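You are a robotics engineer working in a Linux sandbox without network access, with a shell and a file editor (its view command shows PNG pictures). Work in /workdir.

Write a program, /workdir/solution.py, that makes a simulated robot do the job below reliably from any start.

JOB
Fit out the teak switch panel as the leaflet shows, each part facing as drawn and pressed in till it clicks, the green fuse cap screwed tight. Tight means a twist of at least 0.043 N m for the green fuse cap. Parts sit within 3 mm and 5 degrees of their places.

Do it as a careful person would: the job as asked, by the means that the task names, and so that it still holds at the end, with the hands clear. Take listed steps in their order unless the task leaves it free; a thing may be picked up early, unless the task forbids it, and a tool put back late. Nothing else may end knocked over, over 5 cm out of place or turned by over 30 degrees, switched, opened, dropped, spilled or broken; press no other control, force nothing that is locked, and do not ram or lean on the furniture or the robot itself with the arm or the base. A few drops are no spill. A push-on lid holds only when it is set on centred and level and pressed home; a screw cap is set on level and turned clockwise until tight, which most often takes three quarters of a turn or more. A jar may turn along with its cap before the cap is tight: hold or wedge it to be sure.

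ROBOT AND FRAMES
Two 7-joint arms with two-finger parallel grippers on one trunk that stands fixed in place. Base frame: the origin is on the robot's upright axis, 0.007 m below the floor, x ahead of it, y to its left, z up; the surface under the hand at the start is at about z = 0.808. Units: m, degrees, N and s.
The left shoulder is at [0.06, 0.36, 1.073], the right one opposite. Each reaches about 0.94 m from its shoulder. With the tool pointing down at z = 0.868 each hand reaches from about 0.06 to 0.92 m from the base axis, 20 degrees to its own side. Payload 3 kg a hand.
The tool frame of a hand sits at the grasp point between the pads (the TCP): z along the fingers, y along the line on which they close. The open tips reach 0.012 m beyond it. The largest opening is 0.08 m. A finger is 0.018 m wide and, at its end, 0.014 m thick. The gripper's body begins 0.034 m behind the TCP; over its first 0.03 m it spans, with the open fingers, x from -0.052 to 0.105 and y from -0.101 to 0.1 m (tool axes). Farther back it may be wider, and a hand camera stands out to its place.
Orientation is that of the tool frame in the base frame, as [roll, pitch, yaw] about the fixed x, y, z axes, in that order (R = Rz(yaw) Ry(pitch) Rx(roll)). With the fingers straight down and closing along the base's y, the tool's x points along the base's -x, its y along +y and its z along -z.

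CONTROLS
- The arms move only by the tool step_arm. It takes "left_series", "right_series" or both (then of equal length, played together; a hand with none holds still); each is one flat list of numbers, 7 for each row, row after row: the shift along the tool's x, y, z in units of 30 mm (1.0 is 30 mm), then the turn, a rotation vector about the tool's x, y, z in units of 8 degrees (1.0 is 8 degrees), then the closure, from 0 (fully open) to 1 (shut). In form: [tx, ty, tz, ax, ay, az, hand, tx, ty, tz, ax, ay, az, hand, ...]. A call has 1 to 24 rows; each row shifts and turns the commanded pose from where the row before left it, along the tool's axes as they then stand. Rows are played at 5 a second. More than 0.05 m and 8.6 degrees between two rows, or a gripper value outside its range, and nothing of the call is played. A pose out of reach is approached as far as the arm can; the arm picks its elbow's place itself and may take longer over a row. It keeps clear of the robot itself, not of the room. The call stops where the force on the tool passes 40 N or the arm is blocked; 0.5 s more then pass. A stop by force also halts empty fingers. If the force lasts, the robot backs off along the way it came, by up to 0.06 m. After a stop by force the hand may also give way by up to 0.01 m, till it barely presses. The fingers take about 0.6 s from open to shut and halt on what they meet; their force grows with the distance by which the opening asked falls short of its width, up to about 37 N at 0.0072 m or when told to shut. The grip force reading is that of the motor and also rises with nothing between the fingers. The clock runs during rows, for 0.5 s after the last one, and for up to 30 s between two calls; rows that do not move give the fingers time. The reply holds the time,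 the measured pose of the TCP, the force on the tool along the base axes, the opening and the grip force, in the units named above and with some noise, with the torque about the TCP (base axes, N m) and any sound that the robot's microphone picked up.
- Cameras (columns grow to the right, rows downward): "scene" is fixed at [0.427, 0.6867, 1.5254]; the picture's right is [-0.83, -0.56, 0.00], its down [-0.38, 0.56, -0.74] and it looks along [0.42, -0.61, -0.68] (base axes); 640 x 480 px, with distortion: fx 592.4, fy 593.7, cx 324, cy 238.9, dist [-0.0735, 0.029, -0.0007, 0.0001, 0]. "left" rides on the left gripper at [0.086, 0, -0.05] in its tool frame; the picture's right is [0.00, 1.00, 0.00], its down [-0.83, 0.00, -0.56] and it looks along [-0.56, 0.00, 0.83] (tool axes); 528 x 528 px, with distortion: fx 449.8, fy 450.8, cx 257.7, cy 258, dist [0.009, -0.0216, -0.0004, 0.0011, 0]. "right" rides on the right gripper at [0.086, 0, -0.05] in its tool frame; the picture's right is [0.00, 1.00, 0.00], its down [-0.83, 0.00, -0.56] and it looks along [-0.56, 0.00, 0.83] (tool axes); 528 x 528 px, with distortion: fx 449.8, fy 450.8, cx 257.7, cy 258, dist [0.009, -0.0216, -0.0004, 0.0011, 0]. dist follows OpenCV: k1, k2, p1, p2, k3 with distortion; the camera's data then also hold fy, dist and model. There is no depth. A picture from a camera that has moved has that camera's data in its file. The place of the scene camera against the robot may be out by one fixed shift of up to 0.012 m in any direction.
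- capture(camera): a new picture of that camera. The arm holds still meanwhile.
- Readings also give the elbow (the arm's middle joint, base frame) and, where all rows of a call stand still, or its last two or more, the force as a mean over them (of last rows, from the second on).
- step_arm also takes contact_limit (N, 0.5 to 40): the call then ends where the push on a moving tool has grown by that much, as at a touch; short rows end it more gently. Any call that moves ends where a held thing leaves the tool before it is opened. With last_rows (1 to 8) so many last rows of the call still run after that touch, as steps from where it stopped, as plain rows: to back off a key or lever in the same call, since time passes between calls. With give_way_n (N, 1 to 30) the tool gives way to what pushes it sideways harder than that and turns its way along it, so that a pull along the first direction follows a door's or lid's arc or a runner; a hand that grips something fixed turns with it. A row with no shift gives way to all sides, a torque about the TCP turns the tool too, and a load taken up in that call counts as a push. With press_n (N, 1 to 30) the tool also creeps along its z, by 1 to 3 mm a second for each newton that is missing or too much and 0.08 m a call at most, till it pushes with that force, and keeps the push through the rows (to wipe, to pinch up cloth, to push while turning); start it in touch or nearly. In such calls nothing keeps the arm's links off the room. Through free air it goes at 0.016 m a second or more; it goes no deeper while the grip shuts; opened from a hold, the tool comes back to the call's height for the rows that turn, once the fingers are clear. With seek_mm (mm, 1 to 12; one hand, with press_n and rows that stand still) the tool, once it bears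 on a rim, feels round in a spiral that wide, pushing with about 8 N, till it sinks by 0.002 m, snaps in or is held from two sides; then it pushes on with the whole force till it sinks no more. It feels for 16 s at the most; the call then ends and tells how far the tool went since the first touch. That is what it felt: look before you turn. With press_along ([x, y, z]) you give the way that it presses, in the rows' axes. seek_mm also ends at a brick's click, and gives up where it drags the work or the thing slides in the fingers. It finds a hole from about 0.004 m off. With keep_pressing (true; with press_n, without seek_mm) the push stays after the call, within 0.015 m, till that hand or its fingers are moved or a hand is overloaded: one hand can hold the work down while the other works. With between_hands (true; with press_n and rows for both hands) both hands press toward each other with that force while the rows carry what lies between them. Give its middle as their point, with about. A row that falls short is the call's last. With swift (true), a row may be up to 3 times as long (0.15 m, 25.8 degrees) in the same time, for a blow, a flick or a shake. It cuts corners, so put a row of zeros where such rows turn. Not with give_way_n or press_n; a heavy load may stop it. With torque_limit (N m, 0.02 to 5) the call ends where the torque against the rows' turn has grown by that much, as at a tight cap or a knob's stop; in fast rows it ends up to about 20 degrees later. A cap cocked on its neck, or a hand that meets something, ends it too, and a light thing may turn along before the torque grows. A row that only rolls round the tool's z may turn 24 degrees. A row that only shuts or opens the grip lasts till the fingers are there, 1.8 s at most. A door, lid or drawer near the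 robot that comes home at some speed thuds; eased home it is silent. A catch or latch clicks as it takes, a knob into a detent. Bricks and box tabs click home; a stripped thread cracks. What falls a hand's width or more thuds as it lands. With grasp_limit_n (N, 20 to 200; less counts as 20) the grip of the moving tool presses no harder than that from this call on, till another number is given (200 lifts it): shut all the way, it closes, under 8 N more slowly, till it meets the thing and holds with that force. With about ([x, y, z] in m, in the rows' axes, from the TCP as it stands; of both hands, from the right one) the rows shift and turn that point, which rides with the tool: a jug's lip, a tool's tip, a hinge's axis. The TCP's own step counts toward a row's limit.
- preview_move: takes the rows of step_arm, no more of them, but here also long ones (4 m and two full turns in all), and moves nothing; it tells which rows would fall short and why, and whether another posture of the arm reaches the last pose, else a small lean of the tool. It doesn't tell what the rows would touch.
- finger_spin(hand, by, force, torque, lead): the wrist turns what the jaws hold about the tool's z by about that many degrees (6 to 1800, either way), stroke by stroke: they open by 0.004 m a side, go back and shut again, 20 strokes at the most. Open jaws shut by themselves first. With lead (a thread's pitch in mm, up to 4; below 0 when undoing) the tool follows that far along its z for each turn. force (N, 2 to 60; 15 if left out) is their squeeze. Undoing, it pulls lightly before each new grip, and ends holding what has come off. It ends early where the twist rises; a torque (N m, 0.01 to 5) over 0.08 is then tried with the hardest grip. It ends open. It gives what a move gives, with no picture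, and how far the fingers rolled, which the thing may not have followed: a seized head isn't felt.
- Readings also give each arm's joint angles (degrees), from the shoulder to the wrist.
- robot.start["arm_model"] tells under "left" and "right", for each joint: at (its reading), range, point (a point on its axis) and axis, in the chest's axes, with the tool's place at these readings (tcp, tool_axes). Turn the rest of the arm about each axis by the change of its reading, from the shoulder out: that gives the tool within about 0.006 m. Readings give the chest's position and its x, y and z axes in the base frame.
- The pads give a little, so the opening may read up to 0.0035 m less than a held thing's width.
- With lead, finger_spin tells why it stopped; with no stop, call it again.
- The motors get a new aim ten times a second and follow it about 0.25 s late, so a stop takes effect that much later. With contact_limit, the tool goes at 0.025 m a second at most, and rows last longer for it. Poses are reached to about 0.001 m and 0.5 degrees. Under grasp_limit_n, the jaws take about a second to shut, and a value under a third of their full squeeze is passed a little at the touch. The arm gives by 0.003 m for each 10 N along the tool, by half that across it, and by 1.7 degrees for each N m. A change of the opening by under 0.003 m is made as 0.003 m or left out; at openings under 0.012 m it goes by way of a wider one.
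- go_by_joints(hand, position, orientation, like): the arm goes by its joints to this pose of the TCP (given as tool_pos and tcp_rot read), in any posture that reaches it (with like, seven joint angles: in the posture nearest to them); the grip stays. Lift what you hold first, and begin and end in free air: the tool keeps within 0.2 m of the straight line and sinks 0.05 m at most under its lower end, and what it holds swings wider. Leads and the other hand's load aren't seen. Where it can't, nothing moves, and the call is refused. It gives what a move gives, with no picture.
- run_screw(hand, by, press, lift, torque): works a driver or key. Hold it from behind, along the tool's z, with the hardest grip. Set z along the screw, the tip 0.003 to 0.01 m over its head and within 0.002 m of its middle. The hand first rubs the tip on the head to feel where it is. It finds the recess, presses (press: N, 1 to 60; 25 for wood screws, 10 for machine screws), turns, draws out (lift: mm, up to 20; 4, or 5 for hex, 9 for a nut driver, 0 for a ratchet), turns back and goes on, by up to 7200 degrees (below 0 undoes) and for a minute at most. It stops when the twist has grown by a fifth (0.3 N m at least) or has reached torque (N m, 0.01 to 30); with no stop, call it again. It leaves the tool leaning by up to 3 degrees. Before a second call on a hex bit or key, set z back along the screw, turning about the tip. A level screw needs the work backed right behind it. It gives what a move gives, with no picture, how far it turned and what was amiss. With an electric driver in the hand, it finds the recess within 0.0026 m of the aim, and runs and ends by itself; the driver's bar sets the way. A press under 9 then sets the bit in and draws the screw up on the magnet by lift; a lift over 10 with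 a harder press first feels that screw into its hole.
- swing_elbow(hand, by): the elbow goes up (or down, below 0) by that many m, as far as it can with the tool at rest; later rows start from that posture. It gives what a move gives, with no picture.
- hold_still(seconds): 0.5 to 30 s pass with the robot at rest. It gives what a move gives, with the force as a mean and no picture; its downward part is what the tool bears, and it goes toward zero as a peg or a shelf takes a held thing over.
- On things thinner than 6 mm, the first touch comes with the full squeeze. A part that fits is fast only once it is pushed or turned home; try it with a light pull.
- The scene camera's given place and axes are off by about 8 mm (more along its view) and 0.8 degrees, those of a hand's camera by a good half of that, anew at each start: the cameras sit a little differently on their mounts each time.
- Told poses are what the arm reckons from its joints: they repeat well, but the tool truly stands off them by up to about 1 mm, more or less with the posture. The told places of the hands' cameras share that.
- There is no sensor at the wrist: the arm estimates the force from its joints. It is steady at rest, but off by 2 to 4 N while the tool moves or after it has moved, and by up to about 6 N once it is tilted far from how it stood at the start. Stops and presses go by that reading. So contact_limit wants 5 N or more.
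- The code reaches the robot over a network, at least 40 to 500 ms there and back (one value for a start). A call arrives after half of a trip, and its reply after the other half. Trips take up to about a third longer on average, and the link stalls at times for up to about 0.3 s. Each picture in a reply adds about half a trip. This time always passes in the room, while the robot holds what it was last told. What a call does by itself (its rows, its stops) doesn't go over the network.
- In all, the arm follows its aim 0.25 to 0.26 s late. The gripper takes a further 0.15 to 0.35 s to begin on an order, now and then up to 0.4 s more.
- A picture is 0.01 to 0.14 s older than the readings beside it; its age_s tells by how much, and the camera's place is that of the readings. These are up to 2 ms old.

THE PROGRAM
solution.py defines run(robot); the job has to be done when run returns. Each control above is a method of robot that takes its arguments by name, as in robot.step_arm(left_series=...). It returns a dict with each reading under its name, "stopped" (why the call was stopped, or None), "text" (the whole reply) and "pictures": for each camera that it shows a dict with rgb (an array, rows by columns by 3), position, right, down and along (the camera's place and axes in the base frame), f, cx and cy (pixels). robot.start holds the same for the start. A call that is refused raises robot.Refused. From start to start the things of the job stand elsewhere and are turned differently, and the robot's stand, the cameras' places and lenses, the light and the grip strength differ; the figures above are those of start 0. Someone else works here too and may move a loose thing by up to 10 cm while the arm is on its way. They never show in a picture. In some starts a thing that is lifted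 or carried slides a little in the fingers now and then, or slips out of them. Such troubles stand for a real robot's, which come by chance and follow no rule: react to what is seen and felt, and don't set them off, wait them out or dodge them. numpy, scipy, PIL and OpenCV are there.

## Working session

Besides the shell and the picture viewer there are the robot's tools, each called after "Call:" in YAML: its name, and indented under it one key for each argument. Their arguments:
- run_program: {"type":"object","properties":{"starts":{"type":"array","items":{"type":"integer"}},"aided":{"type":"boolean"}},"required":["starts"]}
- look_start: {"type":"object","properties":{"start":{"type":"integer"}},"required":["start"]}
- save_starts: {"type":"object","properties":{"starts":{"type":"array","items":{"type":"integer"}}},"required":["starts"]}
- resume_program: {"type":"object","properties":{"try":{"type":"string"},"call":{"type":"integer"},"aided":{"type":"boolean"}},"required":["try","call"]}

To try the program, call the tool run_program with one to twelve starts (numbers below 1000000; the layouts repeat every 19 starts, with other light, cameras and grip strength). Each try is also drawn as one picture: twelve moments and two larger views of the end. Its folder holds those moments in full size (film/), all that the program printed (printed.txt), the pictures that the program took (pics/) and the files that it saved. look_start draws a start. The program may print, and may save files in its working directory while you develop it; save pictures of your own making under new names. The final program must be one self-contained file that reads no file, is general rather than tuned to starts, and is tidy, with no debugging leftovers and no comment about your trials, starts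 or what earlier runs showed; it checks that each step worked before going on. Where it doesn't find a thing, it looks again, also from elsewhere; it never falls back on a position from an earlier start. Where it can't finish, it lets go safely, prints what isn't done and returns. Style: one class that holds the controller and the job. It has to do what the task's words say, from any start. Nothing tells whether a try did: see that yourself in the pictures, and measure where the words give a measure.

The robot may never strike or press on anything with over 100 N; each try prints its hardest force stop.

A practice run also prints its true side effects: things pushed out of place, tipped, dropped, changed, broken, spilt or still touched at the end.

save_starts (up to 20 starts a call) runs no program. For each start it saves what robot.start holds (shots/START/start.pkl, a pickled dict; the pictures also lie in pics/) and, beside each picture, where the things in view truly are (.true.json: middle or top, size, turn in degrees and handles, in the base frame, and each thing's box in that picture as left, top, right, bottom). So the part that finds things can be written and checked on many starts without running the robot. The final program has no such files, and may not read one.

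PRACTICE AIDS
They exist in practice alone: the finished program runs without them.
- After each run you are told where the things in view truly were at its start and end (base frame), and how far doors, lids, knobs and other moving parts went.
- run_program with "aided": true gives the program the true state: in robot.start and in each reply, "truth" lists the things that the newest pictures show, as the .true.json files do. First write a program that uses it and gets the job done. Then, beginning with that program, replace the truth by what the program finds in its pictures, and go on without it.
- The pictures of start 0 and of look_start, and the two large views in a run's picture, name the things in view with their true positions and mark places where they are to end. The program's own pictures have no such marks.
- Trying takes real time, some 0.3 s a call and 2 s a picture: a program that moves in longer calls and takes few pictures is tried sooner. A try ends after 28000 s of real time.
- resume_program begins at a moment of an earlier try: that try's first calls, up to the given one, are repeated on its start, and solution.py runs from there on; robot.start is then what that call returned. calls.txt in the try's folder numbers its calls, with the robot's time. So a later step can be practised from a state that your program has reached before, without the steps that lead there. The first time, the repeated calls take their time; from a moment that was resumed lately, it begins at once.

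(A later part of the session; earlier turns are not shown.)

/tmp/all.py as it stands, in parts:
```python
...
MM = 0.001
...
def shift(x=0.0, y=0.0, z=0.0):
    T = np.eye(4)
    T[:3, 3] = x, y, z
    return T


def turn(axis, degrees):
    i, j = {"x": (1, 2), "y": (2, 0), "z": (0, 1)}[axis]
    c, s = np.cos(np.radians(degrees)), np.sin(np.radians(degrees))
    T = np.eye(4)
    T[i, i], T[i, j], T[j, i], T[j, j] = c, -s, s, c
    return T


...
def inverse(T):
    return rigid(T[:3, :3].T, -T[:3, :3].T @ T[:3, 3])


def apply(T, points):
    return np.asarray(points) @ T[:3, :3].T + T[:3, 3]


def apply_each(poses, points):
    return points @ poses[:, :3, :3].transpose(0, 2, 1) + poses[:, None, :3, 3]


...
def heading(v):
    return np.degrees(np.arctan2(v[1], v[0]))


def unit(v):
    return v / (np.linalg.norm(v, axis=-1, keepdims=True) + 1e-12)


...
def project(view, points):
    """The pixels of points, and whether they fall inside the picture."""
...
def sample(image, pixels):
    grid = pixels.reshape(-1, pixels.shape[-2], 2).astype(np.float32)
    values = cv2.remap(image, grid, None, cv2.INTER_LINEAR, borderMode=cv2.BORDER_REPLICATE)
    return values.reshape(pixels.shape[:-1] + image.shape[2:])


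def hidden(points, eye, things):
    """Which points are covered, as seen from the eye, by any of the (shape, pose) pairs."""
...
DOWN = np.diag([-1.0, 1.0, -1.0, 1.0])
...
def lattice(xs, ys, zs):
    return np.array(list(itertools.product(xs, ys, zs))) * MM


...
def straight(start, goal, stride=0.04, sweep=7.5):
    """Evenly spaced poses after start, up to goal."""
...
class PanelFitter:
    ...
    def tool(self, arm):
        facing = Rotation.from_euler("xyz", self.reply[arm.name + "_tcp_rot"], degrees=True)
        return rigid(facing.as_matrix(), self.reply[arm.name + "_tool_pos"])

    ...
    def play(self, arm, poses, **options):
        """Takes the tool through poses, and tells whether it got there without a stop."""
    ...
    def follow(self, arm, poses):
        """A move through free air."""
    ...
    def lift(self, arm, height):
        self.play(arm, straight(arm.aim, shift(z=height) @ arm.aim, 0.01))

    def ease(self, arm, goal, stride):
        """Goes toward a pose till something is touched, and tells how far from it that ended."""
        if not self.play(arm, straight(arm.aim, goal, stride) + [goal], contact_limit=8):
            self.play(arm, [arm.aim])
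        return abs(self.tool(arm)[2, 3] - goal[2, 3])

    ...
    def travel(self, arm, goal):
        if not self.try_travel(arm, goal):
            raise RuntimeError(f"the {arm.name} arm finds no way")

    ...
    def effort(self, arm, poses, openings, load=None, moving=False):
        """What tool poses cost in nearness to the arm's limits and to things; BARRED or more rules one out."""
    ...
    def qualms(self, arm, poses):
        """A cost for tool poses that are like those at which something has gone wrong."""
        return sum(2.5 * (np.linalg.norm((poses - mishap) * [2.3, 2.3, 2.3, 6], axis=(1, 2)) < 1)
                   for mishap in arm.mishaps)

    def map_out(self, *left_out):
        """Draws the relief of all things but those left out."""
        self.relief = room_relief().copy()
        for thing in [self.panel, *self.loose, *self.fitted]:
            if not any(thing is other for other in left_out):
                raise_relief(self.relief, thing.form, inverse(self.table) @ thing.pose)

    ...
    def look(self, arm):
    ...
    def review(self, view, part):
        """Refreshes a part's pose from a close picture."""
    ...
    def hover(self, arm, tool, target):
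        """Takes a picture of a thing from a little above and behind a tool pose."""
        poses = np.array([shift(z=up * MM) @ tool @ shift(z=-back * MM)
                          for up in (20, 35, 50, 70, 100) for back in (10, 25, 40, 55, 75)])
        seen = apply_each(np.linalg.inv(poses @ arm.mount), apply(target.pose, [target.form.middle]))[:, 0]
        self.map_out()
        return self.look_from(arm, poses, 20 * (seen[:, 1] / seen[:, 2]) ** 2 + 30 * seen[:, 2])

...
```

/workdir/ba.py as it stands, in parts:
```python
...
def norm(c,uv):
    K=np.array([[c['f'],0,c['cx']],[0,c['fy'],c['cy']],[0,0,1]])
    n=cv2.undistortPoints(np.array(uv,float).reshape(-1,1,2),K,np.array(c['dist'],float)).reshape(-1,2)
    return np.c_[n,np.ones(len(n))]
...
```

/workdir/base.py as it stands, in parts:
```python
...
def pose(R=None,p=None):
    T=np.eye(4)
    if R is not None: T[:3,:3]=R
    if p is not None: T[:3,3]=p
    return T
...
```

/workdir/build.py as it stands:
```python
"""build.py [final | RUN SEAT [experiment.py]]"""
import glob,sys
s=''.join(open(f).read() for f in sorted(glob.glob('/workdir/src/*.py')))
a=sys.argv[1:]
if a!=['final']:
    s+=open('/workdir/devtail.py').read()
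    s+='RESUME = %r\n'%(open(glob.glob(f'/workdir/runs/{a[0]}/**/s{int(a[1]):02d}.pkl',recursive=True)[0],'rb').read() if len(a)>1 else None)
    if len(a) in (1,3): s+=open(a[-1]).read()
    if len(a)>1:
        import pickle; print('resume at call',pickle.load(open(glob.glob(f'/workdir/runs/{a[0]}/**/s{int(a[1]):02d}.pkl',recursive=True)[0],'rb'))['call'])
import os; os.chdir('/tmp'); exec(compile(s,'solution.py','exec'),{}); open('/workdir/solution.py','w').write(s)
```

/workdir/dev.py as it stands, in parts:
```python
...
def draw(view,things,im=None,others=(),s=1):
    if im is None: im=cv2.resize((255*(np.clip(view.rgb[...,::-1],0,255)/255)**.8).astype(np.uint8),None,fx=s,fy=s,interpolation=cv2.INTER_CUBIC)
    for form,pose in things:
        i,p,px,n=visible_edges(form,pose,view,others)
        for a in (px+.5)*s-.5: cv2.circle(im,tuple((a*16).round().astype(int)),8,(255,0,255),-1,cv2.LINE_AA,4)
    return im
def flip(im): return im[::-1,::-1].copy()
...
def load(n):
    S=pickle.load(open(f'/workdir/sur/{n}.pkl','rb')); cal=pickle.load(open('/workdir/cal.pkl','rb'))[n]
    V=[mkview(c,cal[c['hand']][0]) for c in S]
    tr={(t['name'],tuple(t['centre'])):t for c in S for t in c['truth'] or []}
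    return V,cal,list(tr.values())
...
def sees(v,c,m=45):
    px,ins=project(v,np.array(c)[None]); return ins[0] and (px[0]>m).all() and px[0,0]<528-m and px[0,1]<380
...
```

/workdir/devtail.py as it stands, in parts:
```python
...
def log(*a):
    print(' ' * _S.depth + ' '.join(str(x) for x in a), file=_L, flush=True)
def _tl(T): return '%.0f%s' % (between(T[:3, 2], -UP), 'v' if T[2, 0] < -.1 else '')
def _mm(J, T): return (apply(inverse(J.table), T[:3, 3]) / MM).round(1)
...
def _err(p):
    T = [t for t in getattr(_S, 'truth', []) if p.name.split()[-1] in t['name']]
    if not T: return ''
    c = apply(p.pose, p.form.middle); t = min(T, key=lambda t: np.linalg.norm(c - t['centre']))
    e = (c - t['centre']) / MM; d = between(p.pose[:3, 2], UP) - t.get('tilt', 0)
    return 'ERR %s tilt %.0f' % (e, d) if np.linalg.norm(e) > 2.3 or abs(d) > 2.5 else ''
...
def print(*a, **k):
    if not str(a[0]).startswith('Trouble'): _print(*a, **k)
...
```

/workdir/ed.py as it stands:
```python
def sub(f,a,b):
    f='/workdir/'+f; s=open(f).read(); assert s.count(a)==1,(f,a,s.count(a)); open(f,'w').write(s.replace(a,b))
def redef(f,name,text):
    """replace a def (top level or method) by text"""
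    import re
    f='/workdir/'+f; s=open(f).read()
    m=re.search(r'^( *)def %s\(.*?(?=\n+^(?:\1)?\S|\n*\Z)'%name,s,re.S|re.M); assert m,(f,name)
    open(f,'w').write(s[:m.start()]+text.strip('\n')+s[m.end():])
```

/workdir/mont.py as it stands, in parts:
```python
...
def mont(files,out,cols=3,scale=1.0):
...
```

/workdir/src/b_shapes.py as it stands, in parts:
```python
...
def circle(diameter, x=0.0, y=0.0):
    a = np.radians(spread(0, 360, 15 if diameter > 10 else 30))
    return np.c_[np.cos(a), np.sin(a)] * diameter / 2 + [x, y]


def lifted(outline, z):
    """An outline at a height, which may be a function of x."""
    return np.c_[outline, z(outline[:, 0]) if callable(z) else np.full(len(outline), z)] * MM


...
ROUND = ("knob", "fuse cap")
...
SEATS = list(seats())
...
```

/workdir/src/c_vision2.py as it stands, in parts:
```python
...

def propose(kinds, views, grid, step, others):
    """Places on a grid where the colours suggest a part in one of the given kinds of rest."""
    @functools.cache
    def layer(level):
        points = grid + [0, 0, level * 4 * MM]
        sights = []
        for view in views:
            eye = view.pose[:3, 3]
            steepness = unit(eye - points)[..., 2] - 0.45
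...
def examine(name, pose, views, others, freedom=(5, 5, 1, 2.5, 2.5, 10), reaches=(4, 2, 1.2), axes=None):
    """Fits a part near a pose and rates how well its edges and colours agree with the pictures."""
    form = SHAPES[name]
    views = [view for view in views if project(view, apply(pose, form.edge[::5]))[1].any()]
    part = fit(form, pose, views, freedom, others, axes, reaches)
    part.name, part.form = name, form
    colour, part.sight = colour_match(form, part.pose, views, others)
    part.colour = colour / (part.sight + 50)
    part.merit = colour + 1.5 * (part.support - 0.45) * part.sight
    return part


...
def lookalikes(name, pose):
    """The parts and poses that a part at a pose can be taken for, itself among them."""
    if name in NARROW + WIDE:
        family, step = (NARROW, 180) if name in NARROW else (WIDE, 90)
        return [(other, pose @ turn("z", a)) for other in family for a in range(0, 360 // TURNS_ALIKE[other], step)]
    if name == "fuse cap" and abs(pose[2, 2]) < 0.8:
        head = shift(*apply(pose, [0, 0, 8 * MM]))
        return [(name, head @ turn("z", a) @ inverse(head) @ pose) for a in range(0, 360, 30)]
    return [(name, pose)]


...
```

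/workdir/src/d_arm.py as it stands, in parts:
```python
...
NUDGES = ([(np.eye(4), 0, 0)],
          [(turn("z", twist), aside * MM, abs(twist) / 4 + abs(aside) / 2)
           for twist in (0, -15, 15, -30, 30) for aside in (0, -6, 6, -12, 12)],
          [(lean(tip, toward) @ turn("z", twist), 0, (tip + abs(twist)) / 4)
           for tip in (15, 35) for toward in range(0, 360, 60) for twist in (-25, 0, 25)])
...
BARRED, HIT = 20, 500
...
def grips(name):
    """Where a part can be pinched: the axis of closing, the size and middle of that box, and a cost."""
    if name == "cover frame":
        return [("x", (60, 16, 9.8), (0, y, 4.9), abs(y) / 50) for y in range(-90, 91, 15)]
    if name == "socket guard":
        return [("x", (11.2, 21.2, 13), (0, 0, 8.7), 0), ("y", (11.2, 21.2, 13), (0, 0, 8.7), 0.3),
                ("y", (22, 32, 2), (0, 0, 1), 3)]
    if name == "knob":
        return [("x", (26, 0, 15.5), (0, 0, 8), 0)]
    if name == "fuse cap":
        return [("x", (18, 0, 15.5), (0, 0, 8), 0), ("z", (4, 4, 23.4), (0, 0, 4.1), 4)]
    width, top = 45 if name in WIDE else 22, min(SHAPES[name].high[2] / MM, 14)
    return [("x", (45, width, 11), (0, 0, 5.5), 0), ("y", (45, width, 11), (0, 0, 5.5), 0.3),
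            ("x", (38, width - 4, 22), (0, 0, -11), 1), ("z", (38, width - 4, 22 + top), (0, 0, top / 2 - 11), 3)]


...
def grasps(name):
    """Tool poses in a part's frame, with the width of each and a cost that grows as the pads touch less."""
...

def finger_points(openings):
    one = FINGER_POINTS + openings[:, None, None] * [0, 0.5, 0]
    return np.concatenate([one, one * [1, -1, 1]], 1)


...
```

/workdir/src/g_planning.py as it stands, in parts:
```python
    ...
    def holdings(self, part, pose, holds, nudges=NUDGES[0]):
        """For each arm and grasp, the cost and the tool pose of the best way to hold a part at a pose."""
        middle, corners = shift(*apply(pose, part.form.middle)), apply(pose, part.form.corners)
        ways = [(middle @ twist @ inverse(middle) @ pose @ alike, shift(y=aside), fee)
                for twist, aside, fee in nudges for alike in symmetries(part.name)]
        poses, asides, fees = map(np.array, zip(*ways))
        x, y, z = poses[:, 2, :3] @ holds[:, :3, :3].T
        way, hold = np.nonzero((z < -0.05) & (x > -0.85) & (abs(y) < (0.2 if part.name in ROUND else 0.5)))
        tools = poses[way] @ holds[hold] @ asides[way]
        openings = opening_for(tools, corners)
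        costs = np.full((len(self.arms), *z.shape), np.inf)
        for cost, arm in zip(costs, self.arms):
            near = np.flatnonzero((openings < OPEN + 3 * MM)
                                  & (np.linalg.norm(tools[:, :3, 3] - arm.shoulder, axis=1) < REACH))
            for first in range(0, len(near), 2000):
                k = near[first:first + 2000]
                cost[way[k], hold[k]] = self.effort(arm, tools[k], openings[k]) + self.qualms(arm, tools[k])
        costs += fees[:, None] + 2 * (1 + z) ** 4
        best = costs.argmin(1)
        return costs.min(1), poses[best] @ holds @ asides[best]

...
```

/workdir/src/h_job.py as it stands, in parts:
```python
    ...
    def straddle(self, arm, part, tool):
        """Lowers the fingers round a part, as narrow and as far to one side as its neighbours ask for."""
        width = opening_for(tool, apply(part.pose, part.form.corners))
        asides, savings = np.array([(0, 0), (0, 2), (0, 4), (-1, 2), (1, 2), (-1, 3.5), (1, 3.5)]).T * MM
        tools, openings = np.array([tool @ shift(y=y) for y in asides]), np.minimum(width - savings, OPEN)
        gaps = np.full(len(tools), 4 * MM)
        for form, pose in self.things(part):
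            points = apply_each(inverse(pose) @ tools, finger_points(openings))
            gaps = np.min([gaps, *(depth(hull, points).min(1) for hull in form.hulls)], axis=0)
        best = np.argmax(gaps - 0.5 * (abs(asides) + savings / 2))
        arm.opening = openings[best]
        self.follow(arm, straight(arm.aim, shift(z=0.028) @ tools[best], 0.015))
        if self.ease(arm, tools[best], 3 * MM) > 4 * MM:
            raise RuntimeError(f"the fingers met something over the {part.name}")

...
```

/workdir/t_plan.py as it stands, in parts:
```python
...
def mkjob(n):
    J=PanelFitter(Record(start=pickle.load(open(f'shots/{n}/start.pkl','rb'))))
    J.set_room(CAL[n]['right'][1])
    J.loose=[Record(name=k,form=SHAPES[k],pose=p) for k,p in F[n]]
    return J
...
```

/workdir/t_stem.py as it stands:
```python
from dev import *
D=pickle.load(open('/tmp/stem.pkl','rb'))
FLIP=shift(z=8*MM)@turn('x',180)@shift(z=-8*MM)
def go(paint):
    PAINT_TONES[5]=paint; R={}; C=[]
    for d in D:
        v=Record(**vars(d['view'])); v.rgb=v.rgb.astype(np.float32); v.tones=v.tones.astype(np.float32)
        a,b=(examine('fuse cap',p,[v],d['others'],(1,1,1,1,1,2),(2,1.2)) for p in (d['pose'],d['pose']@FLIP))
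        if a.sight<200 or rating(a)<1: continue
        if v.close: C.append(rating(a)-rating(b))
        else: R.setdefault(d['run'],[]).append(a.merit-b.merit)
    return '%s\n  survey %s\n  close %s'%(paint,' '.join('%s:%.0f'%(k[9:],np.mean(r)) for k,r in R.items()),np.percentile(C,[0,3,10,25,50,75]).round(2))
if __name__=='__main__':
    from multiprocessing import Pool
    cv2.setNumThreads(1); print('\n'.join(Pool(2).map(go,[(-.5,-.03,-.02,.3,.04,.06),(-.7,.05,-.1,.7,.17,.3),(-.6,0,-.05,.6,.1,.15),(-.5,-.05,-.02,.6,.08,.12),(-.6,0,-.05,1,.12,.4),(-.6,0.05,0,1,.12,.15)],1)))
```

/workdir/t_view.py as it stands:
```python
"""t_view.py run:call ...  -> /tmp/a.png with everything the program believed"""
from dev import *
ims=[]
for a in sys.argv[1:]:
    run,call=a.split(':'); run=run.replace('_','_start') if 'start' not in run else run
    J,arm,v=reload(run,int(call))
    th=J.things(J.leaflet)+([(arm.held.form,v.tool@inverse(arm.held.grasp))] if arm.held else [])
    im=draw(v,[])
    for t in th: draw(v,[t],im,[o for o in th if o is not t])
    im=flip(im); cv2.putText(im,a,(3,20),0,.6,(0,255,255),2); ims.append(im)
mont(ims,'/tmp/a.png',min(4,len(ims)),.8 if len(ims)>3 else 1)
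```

View /tmp/a.png

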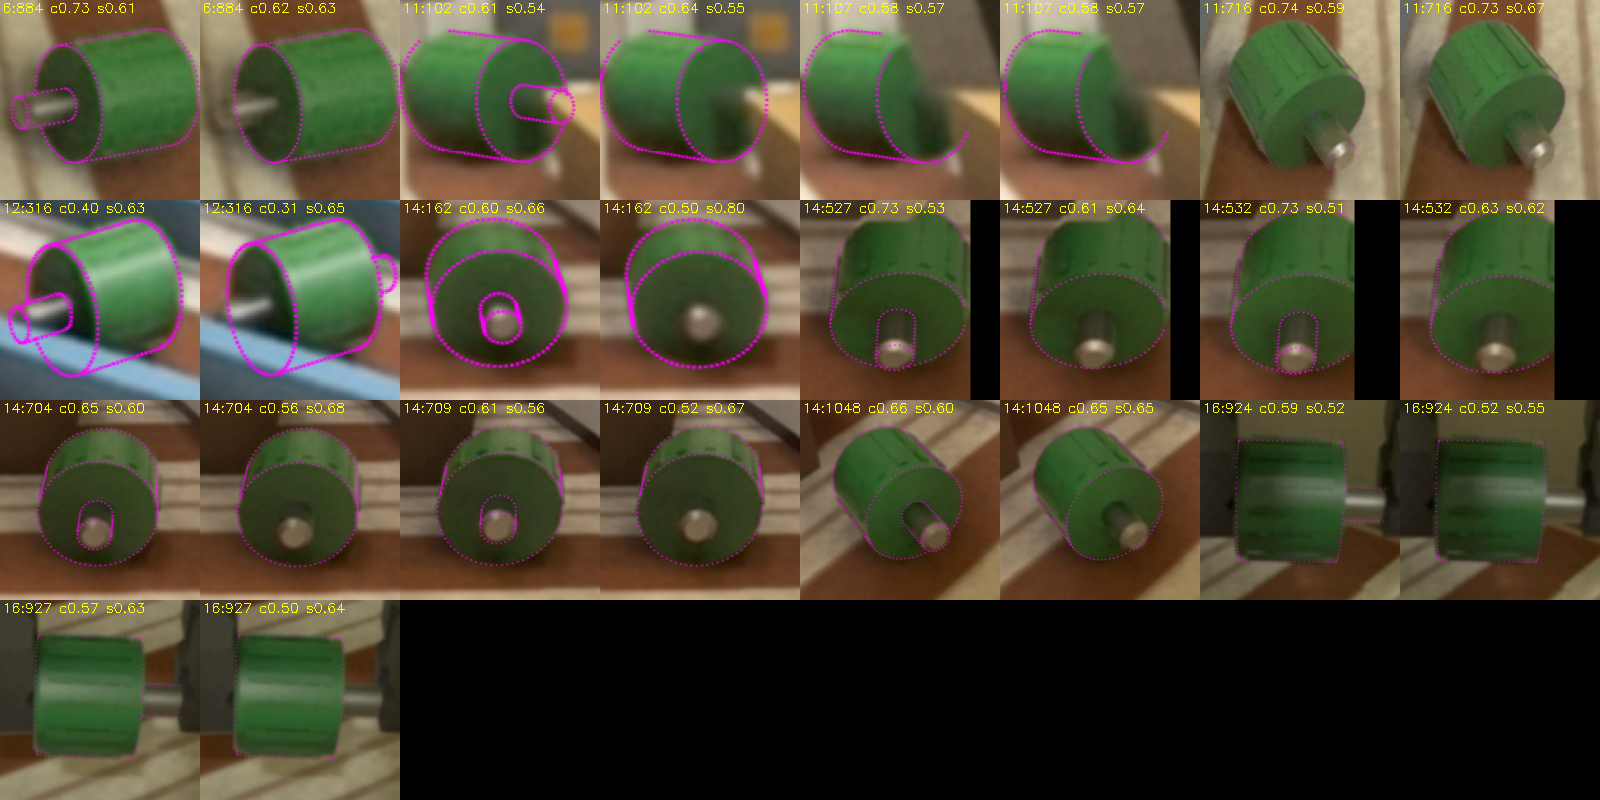

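```bash
cd /workdir && python - <<'E'
from ed import *
sub('src/c_vision2.py','''def propose(''','''def stem_match(pose, views, others):
    """From -1 to 1: whether the cap's shiny stem breaks the green of the right end, and not of the other."""
    votes = []
    for view in views:
        eye = view.pose[:3, 3]
        sight = unit(apply(inverse(pose), eye))
        end, facing = np.sign(sight[2]), abs(sight[2])
        length = min(8, 5 * facing / np.hypot(*sight[:2]))
        stem = lattice([0], [0], 8 + end * np.linspace(8, 8 + length, 6))
        points = apply(pose, np.vstack([stem, lifted(circle(12), 8 + 8 * end)]))
        pixels, inside = project(view, points)
        if facing > 0.4 and inside.all() and not hidden(points[:6], eye, [*view.fingers, *others]).any():
            redness = sample(view.tones, pixels)[:, 1]
            votes.append(-end * facing * np.clip((redness[:6].max() - np.median(redness[6:]) - 0.24) / 0.15, -1, 1))
    return sum(votes) / max(len(votes), 1)


def propose(''')
sub('src/c_vision2.py','''    part.colour = colour / (part''','''    if name == "fuse cap":
        colour += (0.35 * stem_match(part.pose, views, others) - 0.05) * part.sight
    part.colour = colour / (part''')
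sub('src/c_vision2.py','''    if name == "fuse cap" and abs(pose[2, 2]) < 0.8:
        head = shift(*apply(pose, [0, 0, 8 * MM]))
        return [(name, head @ turn("z", a) @ inverse(head) @ pose) for a in range(0, 360, 30)]
''','''    if name == "fuse cap":
        head = shift(*apply(pose, [0, 0, 8 * MM]))
        return [(name, head @ turn("z", a) @ inverse(head) @ way)
                for a in range(0, 180, 30 if abs(pose[2, 2]) < 0.3 else 180)
                for way in (pose, pose @ shift(z=16 * MM) @ turn("x", 180))]
''')
sub('src/h_job.py','''        self.follow(arm, straight(arm.aim, shift(z=0.028) @ tools[best], 0.015))
''','''        self.travel(arm, shift(z=0.028) @ tools[best])
''')
E
sed -i 's/Pool(2).map(go,.*$/Pool(2).map(go,[(-.6,0,-.05,1,.13,.4),(-.6,0,-.05,.6,.1,.15)],1)))/' t_stem.py; python t_stem.py; grep -v "swing_elbow" runs/024_start15/log.txt | grep -A50 "seat 1 " | cut -c1-200
```

```text
(-0.6, 0, -0.05, 1, 0.13, 0.4)
  survey 10:71 2:172 4:129 5:79 6:65 9:121 11:102 13:88 14:111 15:120 16:128
  close [-0.05  0.05  0.14  0.28  0.8   1.06]
(-0.6, 0, -0.05, 0.6, 0.1, 0.15)
  survey 10:92 2:184 4:133 5:95 6:86 9:129 11:118 13:100 14:102 15:128 16:160
  close [-0.1   0.03  0.14  0.32  0.83  1.09]
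== seat 1 fuse holder #142 cpu 56
  pick #142 right fuse holder [ 217.  -328.    11.4] cost 18.0 w 45/78 29v > 55 final tcp [ 0.  13.8 10.9]
   review #147 fuse holder [ 0.   0.3  0.2 -0.2 -0.1  0.3] sup 0.58 col 0.32 
   #150  r CL [ 906.3 -356.6  818.9] F [ 1.6 -1.7 -1.9] op 79.5 
  !! pick #151 the fingers missed the fuse holder
 survey: missing {} fuse hol 249,-336,11 up0.1 r2.15 #196 cpu 92
  pick #196 right fuse holder [ 249.2 -336.    11.1] cost 35.3 w 45/67 46 > 40v [-75.7 291.7  22. ] tcp [ -0.  -15.4  13. ]
   review #201 fuse holder [-0.3  0.5 -0.3  0.3  0.1 -0.2] sup 0.43 col 0.74 
   #203  r CL [ 935.3 -360.8  820.5] F [-0.4 -2.6 -1.2] op 67.0 
   #204  r  [ 933.9 -359.5  827.8] F [-11.5  -1.7   8.9] op 0.0 
  !! pick #204 the fingers missed the fuse holder
 survey: missing {} fuse hol 260,-345,11 up0.1 r2.07 #293 cpu 198
  pick #293 right fuse holder [ 260.3 -345.1   11.2] cost 41.9 w 33/61 49 > 60 [-81.7 175.7  11. ] tcp [-19.7 -11.3  -5.5]
   review #297 fuse holder [-0.5  0.3 -0.5 -0.1  0.4  0. ] sup 0.58 col 0.90 
   #300  r CL [ 942.9 -371.   819.2] F [ 0.3 -1.5 -0.5] op 61.9 
   #301  r  [ 937.5 -368.7  829.2] F [ 1.  -2.6 -0.1] op 2.2 stopped in row 1 (right hand): the force on the tool passed its limit at 51 N (the readings are from after the stop); the commanded pose is
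  !! pick #301 the fingers missed the fuse holder
 survey: missing {}  #348 cpu 238
 !! bring #348 no fuse holder can be taken hold of
 survey: missing {}  #393 cpu 276
 !! bring #393 no fuse holder can be taken hold of
 survey: missing {}  #438 cpu 311
 !! bring #438 no fuse holder can be taken hold of
 survey: missing {}  #483 cpu 344
 !! bring #483 no fuse holder can be taken hold of
 survey: missing {}  #527 cpu 380
  pick #527 right fuse holder [ 257.4 -342.5   11.2] cost 42.8 w 33/45 32v > 21v [ -76.7 -180.7   11. ] tcp [-13.1 -15.5  -5.5]
   review #531 fuse holder [ 0.2  0.4 -0.2 -0.4 -0.1  0.1] sup 0.59 col 0.88 
   #534  r CL [ 941.6 -366.2  815.5] F [-0.3 -2.3 -3.6] op 45.0 
   SLID #537 [-0.7 -0.3 -8.3  0.6  1.7 -0.4] sup 0.30 op 32.5 ERR [-3.   1.1  3.5] tilt -1
  !! carry #537 the fuse holder does not go to its place in this grip
!! fill #537 the fuse holder could not be fitted
  #544  r CL [634.1 154.5 838. ] F [ 0.5 -2.9 -2.3] op 32.5 
  #545  r CL [634.8 155.6 814.3] F [ 1.3 -1.  -3.6] op 32.5 TOUCH12
 #553 go_by_joints r [ 20.   1. -46. 114.   0.  66.  -1.] [ 20.   0. -46. 115.   1.  65.  -1.] moved 6.3 
```

```bash
cd /workdir && python t_view.py 024_15:147 024_15:201 024_15:297 024_15:537
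```

```text
(no output)
```

View /tmp/a.png

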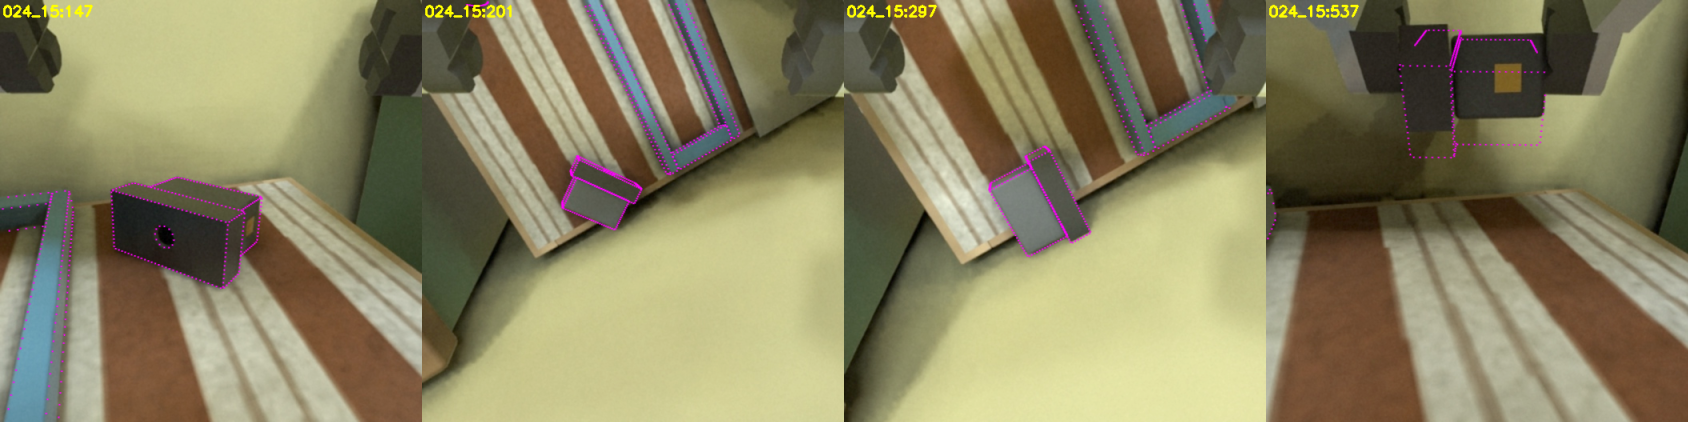

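```bash
cd /workdir && python - <<'E'
from ed import *
sub('src/d_arm.py','''def finger_points(''','''def caught(tools, points):
    """How wide a stretch of a part's points lies in the way of the closing fingers."""
    x, y, z = np.moveaxis(apply_each(np.linalg.inv(tools), points), -1, 0)
    swept = (abs(x) < 9 * MM) & (z < 11 * MM)
    return y.max(1, where=swept, initial=0) - y.min(1, where=swept, initial=0)


def finger_points(''')
sub('src/g_planning.py','''                cost[way[k], hold[k]] = self.effort(arm, tools[k], openings[k]) + self.qualms(arm, tools[k])
''','''                efforts = self.effort(arm, tools[k], openings[k]) + self.qualms(arm, tools[k])
                pushed = np.flatnonzero(np.isfinite(efforts) & (fees[way[k]] > 0))
                efforts[pushed] += HIT * (caught(tools[k[pushed]], apply(pose, skin)) < 0.9 * spans[hold[k[pushed]]])
                cost[way[k], hold[k]] = efforts
''')
sub('src/g_planning.py','''        costs = np.full((len(self.arms), *z.shape), np.inf)
''','''        costs = np.full((len(self.arms), *z.shape), np.inf)
        skin = np.vstack([part.form.edge, part.form.dot])
        spans = caught(holds, skin) if len(nudges) > 1 else np.zeros(len(holds))
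''')
E
cat > t_far.py <<'E'
from t_plan import *
def go(n):
    J=mkjob(n); o=[]
    for seat in SEATS:
        C=sorted([p for p in J.loose if p.name==seat.name],key=lambda p:p.pose[0,3]-p.pose[2,2]); p=C[0]
        d=min(np.linalg.norm(apply(p.pose,p.form.middle)-a.shoulder) for a in J.arms)
        J.map_out(p); holds,widths,faults=grasps(p.name)
        if p.name in ROUND: p.pose=p.pose@turn('z',heading(p.pose[2]))
        c0=(J.holdings(p,p.pose,holds)[0]+faults).min()
        if c0>3.5:
            c1,t=J.holdings(p,p.pose,holds,NUDGES[1]); c1=c1+faults; k=np.unravel_index(c1.argmin(),c1.shape)
            o.append('%s %s up%.1f d%.0f c%.1f/%.1f w%.0f f%.1f'%(p.name,(apply(inverse(J.table),p.pose[:3,3])[:2]*1000).round(),p.pose[2,2],d*1000,c0,c1.min(),widths[k[1]]*1000,faults[k[1]]))
        J.loose=[x for x in J.loose if x is not p]; p.pose=J.panel.pose@seat.place; J.fitted.append(p)
    return f'{n}: '+' | '.join(o)
if __name__=='__main__':
    from multiprocessing import Pool
    cv2.setNumThreads(1); print('\n'.join(Pool(2).map(go,list(map(int,sys.argv[1:])) or range(19),1)))
E
time python t_far.py
```

```text
0: socket guard [ 191. -258.] up1.0 d924 cinf/11.6 w21 f1.4 | fuse cap [ 230. -317.] up-0.0 d954 cinf/inf w18 f6.7
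1: pilot lamp [  38. -168.] up0.1 d767 c3.9/3.9 w35 f3.7 | blank [ 46. 168.] up0.1 d760 cinf/9.9 w33 f3.9 | switch [200. 346.] up0.1 d874 c3.9/3.9 w36 f3.7 | socket guard [ 154. -343.] up1.0 d857 c4.3/4.3 w21 f2.8
2: main switch [ 195. -347.] up1.0 d854 c3.8/3.8 w45 f1.8 | fuse cap [ 173. -244.] up-0.1 d841 cinf/7.3 w18 f0.7
3: fuse holder [  87. -185.] up0.1 d818 c7.0/7.0 w33 f5.0 | switch [ -69. -341.] up0.1 d666 c3.9/3.9 w36 f3.7
4: fuse holder [ 114. -334.] up0.1 d789 c4.0/4.0 w33 f3.8 | switch [207. 371.] up0.1 d944 cinf/10.2 w36 f3.6
5: fuse cap [  72. -188.] up-0.0 d823 cinf/10.5 w18 f1.5
6: fuse holder [ 210. -347.] up0.1 d932 cinf/12.9 w33 f4.3 | switch [  75. -190.] up0.1 d810 cinf/5.4 w45 f1.1 | fuse cap [ 137. -342.] up-0.0 d863 cinf/5.7 w18 f0.8
7: 
8: switch [ -77. -373.] up0.1 d703 c4.1/4.1 w36 f3.9 | bell push [ 44. 168.] up0.1 d775 cinf/8.3 w36 f3.8 | knob [235. 383.] up1.0 d939 c6.0/6.0 w26 f4.1
9: switch [  81. -167.] up0.1 d838 cinf/8.0 w38 f3.2 | fuse cap [ -68. -387.] up-0.0 d672 c4.9/4.9 w18 f2.6
10: switch [ 107. -350.] up0.1 d823 c16.1/8.5 w36 f3.7 | socket guard [ 228. -337.] up1.0 d935 cinf/6.6 w11 f2.1 | fuse cap [ -78. -363.] up-0.0 d643 c5.0/5.0 w23 f4.8
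11: switch [ 161. -322.] up0.1 d875 c6.1/6.1 w36 f3.5
12: switch [ 54. 160.] up0.1 d814 c3.9/3.9 w38 f1.9
13: fuse holder [ 208. -341.] up0.1 d876 cinf/4.8 w45 f0.1 | switch [174. 338.] up0.1 d914 c4.7/4.7 w36 f3.8
14: fuse cap [  92. -146.] up0.0 d793 cinf/13.8 w23 f5.2
15: fuse holder [ 218. -328.] up0.1 d903 cinf/15.2 w45 f2.0 | switch [209. 336.] up0.1 d913 c5.2/5.2 w36 f4.1 | fuse cap [ 103. -343.] up0.0 d795 c5.1/5.0 w18 f0.8
16: switch [193. 350.] up0.1 d893 c3.7/3.7 w45 f0.7 | fuse cap [ 197. -329.] up-0.1 d884 c7.9/7.9 w23 f4.6
17: fuse cap [ -35. -368.] up-0.0 d629 c5.0/5.0 w23 f4.6
18: regulator [ 80. 169.] up1.0 d824 c4.9/4.9 w45 f2.8 | blank [150. 351.] up0.1 d874 c4.2/4.2 w33 f4.0 | fuse cap [ 171. -317.] up0.0 d888 c7.1/7.1 w23 f4.5
real	0m43.253s
user	1m20.371s
sys	0m3.595s
```

```bash
cd /workdir && cat > x_drag.py <<'E'
def experiment(J):
    arm=J.arms[0]
    for name,force in (('fuse holder',6),('fuse holder',3),('fuse cap',5)):
        part=[p for p in J.loose if p.name==name][0]
        top=apply(part.pose,part.form.middle); top[2]=apply(part.pose,part.form.corners)[:,2].max()-MM
        h=heading(top-arm.shoulder)
        tips=np.array([shift(*top)@shift(z=4*MM)@turn('z',h+yaw)@DOWN@turn('y',pitch)@shift(5*MM*np.sign(pitch),0,-8*MM) for yaw in range(0,360,10) for pitch in range(-60,61,5)])
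        J.map_out(part); c=J.effort(arm,tips,np.zeros(len(tips)))+1+tips[:,2,2]; tool=tips[c.argmin()]; log('drag',c.min(),_tl(tool),_mm(J,part.pose))
        J.review(J.hover(arm,tool,part),part)
        arm.opening=0; J.travel(arm,shift(z=.015)@tool); J.ease(arm,shift(z=-.006)@tool,MM); J.look(arm)
        way=-.06*unit((top-arm.shoulder)*[1,1,0])
        J.play(arm,straight(arm.aim,shift(*way)@arm.aim,4*MM),press_n=force,press_along=list(-arm.aim[2,:3])); arm.aim=J.tool(arm); J.look(arm)
        J.lift(arm,.04); J.look(arm); part.pose=shift(*way)@part.pose; log(_err(part))
        t=[t for t in _S.truth if name.split()[-1] in t['name']][0]; log(t); part.pose=shift(*(t['centre']-apply(part.pose,part.form.middle)))@part.pose
E
python build.py 024_start15 1 x_drag.py
```

```text
resume at call 142
```

Call:
resume_program:
  try: "024_start15"
  call: 142
  aided: true

```text
start 15: the program ran to its end; ended at 359 s after 29 calls; force stops 0; side effects: none; picture: runs/025_start15/film.png
truly, at the start (base frame, m): pilot lamp module middle [0.613, -0.18, 0.803], turned -70.0 degrees; fuse holder module middle [0.921, -0.357, 0.803], turned -50.0 degrees; white switch module middle [0.689, 0.186, 0.811], turned -119.0 degrees; white switch module middle [0.601, 0.227, 0.803], turned 49.0 degrees; white switch module middle [0.932, 0.314, 0.803], turned 47.0 degrees; white switch module middle [0.783, 0.325, 0.803], turned -160.0 degrees; fan regulator module middle [0.762, 0.167, 0.814], turned -15.0 degrees; red main switch module middle [0.762, -0.198, 0.811], turned -52.0 degrees; grey blank module middle [0.855, 0.333, 0.803], turned -4.0 degrees; white switch module middle [0.624, -0.278, 0.803], turned -130.0 degrees; socket module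 middle [0.696, -0.28, 0.809], turned -82.0 degrees; white switch module middle [0.57, -0.354, 0.803], turned -163.0 degrees; blue bell push module middle [0.713, 0.269, 0.803], turned 28.0 degrees; blue cover frame middle [0.88, 0.239, 0.798], turned -2.0 degrees; blue cover frame middle [0.864, -0.281, 0.798], turned -2.0 degrees; green fuse cap middle [0.807, -0.366, 0.802], turned -27.0 degrees
truly, at the end (base frame, m): fuse holder module middle [0.804, -0.36, 0.803], turned -50.0 degrees; white switch module middle [0.689, 0.186, 0.811], turned -119.0 degrees; white switch module middle [0.601, 0.227, 0.803], turned 49.0 degrees; white switch module middle [0.932, 0.314, 0.803], turned 47.0 degrees; white switch module middle [0.783, 0.325, 0.803], turned -160.0 degrees; fan regulator module middle [0.762, 0.167, 0.814], turned -15.0 degrees; red main switch module middle [0.762, -0.198, 0.811], turned -52.0 degrees; grey blank module middle [0.855, 0.333, 0.803], turned -4.0 degrees; white switch module middle [0.624, -0.278, 0.803], turned -130.0 degrees; socket module middle [0.696, -0.28, 0.809], turned -82.0 degrees; white switch module middle [0.57, -0.354, 0.803], turned -163.0 degrees; blue bell push module middle [0.713, 0.269, 0.803], turned 28.0 degrees; blue cover frame middle [0.88, 0.239, 0.798], turned -2.0 degrees; blue cover frame middle [0.864, -0.281, 0.798], turned -2.0 degrees; green fuse cap middle [0.794, -0.392, 0.802], turned -131.0 degrees; black regulator knob middle [0.654, 0.331, 0.801], turned -21.0 degrees
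ended: the right arm does not get to where it has to look
fitted 1 calls 171 cpu 4
```

```bash
cd /workdir && cut -c1-220 runs/025_start15/log.txt
```

```text
drag 0.7518144025547563 30v [ 217.  -328.    11.4]
review #147 fuse holder [-0.3  0.1  0.2 -0.1 -0.   0.2] sup 0.57 col 0.52 
#150  r CL [ 921.7 -355.6  830.3] F [ 0.6 -1.5 -1.8] op 0.0 TOUCH22
#153  r {'press_n': 6} [ 862.9 -355.9  830. ] F [ 2.9 -1.8  5. ] op 0.0 
ERR [-3.   2.5  0.6] tilt -1
{'name': 'fuse holder module', 'centre': [0.864, -0.359, 0.803], 'size': [0.022, 0.045, 0.033], 'yaw': -50.0, 'tilt': 85, 'foot_top_z': [0.79, 0.816]}
drag 0.03407417371093169 15 [ 159.8 -332.2   10.9]
review #160 fuse holder [-0.6  0.7 -0.1 -0.2 -0.1 -0.1] sup 0.65 col 0.82 
#163  r CL [ 867.3 -361.9  826.5] F [ 2.2 -0.5  3.5] op 0.0 
#165  r {'press_n': 3} [ 807.2 -363.   826.7] F [2.1 0.6 3.2] op 0.0 

{'name': 'fuse holder module', 'centre': [0.804, -0.36, 0.803], 'size': [0.022, 0.045, 0.033], 'yaw': -50.0, 'tilt': 85, 'foot_top_z': [0.79, 0.816]}
drag inf 60v [ 103.2 -343.4    9.1]
```

Call:
look_start:
  start: 0

```text
clock: 0.0
left_tool_pos: [0.4516, 0.3134, 1.0657]
left_tcp_rot: [180.0, 0.0, 179.9]
left_force: [0.0, 0.0, 0.0]
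left_torque: [0.0, 0.0, 0.0]
left_opening: 0.08
left_gripper_force: 0.0
left_joint angles: [3.4, -26.7, 3.1, 146.5, 1.6, 60.1, 5.4]
left_elbow: [-0.0081, 0.3602, 1.392]
right_tool_pos: [0.5969, -0.0992, 1.0982]
right_tcp_rot: [180.0, 0.0, -180.0]
right_force: [0.0, 0.0, 0.0]
right_torque: [0.0, 0.0, 0.0]
right_opening: 0.08
right_gripper_force: 0.0
right_joint angles: [21.1, 7.5, 5.0, 105.0, -0.7, 67.6, 26.4]
right_elbow: [0.1718, -0.309, 1.3759]
chest position: [-0.0, -0.0, 1.073]
chest axes: [[1.0, -0.0005, 0.0], [0.0005, 1.0, 0.0], [0.0, 0.0, 1.0]]
pictures: runs/026_start0/pics/000_scene.png, runs/026_start0/pics/000_right.png, runs/026_start0/pics/000_left.png
```

```bash
cd /workdir && cat > t_x.py <<'E'
from t_plan import *
V,cal,tr=load(0); J=mkjob(0)
p=[p for p in J.loose if p.name=='fuse cap'][0]; print(p.pose, J.table[:3,3],heading(J.table[:,0]),J.arms[0].shoulder)
for q in J.loose:
    if q.name in('cover frame','socket guard','block'): print(q.name,apply(inverse(J.table),q.pose[:3,3])/MM,heading((inverse(J.table)@q.pose)[:,1]))
ims=[flip(draw(v,[])) for v in V if sees(v,p.pose[:3,3])]
mont(ims,'/tmp/a.png',4,1)
for n in (0,19,38):
    s=pickle.load(open(f'shots/{n}/start.pkl','rb')); 
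    T=[t for f in glob.glob(f'shots/{n}/**/*.true.json',recursive=True) for t in (lambda j: j if isinstance(j,list) else j.get('things',[]))(json.load(open(f))) if 'cap' in t['name']]
    print(n,s['chest position'],s['chest axes'][0],T[:1])
E
python t_x.py
```

```text
[[ 0.745  0.562 -0.359  0.977]
 [-0.257 -0.255 -0.932 -0.282]
 [-0.615  0.787 -0.045  0.816]
 [ 0.     0.     0.     1.   ]] [0.747 0.035 0.806] -0.16717406124217926 [ 0.06  -0.36   1.073]
cover frame [ 161.628 -258.015    0.044] -179.9578059419878
cover frame [162.411 261.868  -0.124] 179.99498477526208
socket guard [ 190.639 -257.845    8.6  ] 90.89211664343469
block [   2.778 -335.012   13.745] 89.9712636105498
0 [-0.0, -0.0, 1.073] [1.0, -0.0005, 0.0] [{'name': 'green fuse cap', 'centre': [0.975, -0.286, 0.816], 'size': [0.018, 0.018, 0.024], 'yaw': -110.0, 'tilt': 91, 'foot_top_z': [0.807, 0.825], 'box': [364, 138, 371, 146]}]
19 [-0.0, 0.0, 1.0731] [1.0, 0.0, 0.0] [{'name': 'green fuse cap', 'centre': [0.976, -0.286, 0.81], 'size': [0.018, 0.018, 0.024], 'yaw': -110.0, 'tilt': 91, 'foot_top_z': [0.801, 0.819], 'box': [326, 102, 336, 111]}]
38 [0.0001, -0.0001, 1.073] [1.0, -0.0005, 0.0] [{'name': 'green fuse cap', 'centre': [0.975, -0.286, 0.809], 'size': [0.018, 0.018, 0.024], 'yaw': -110.0, 'tilt': 91, 'foot_top_z': [0.799, 0.818], 'box': [307, 109, 316, 119]}]
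```

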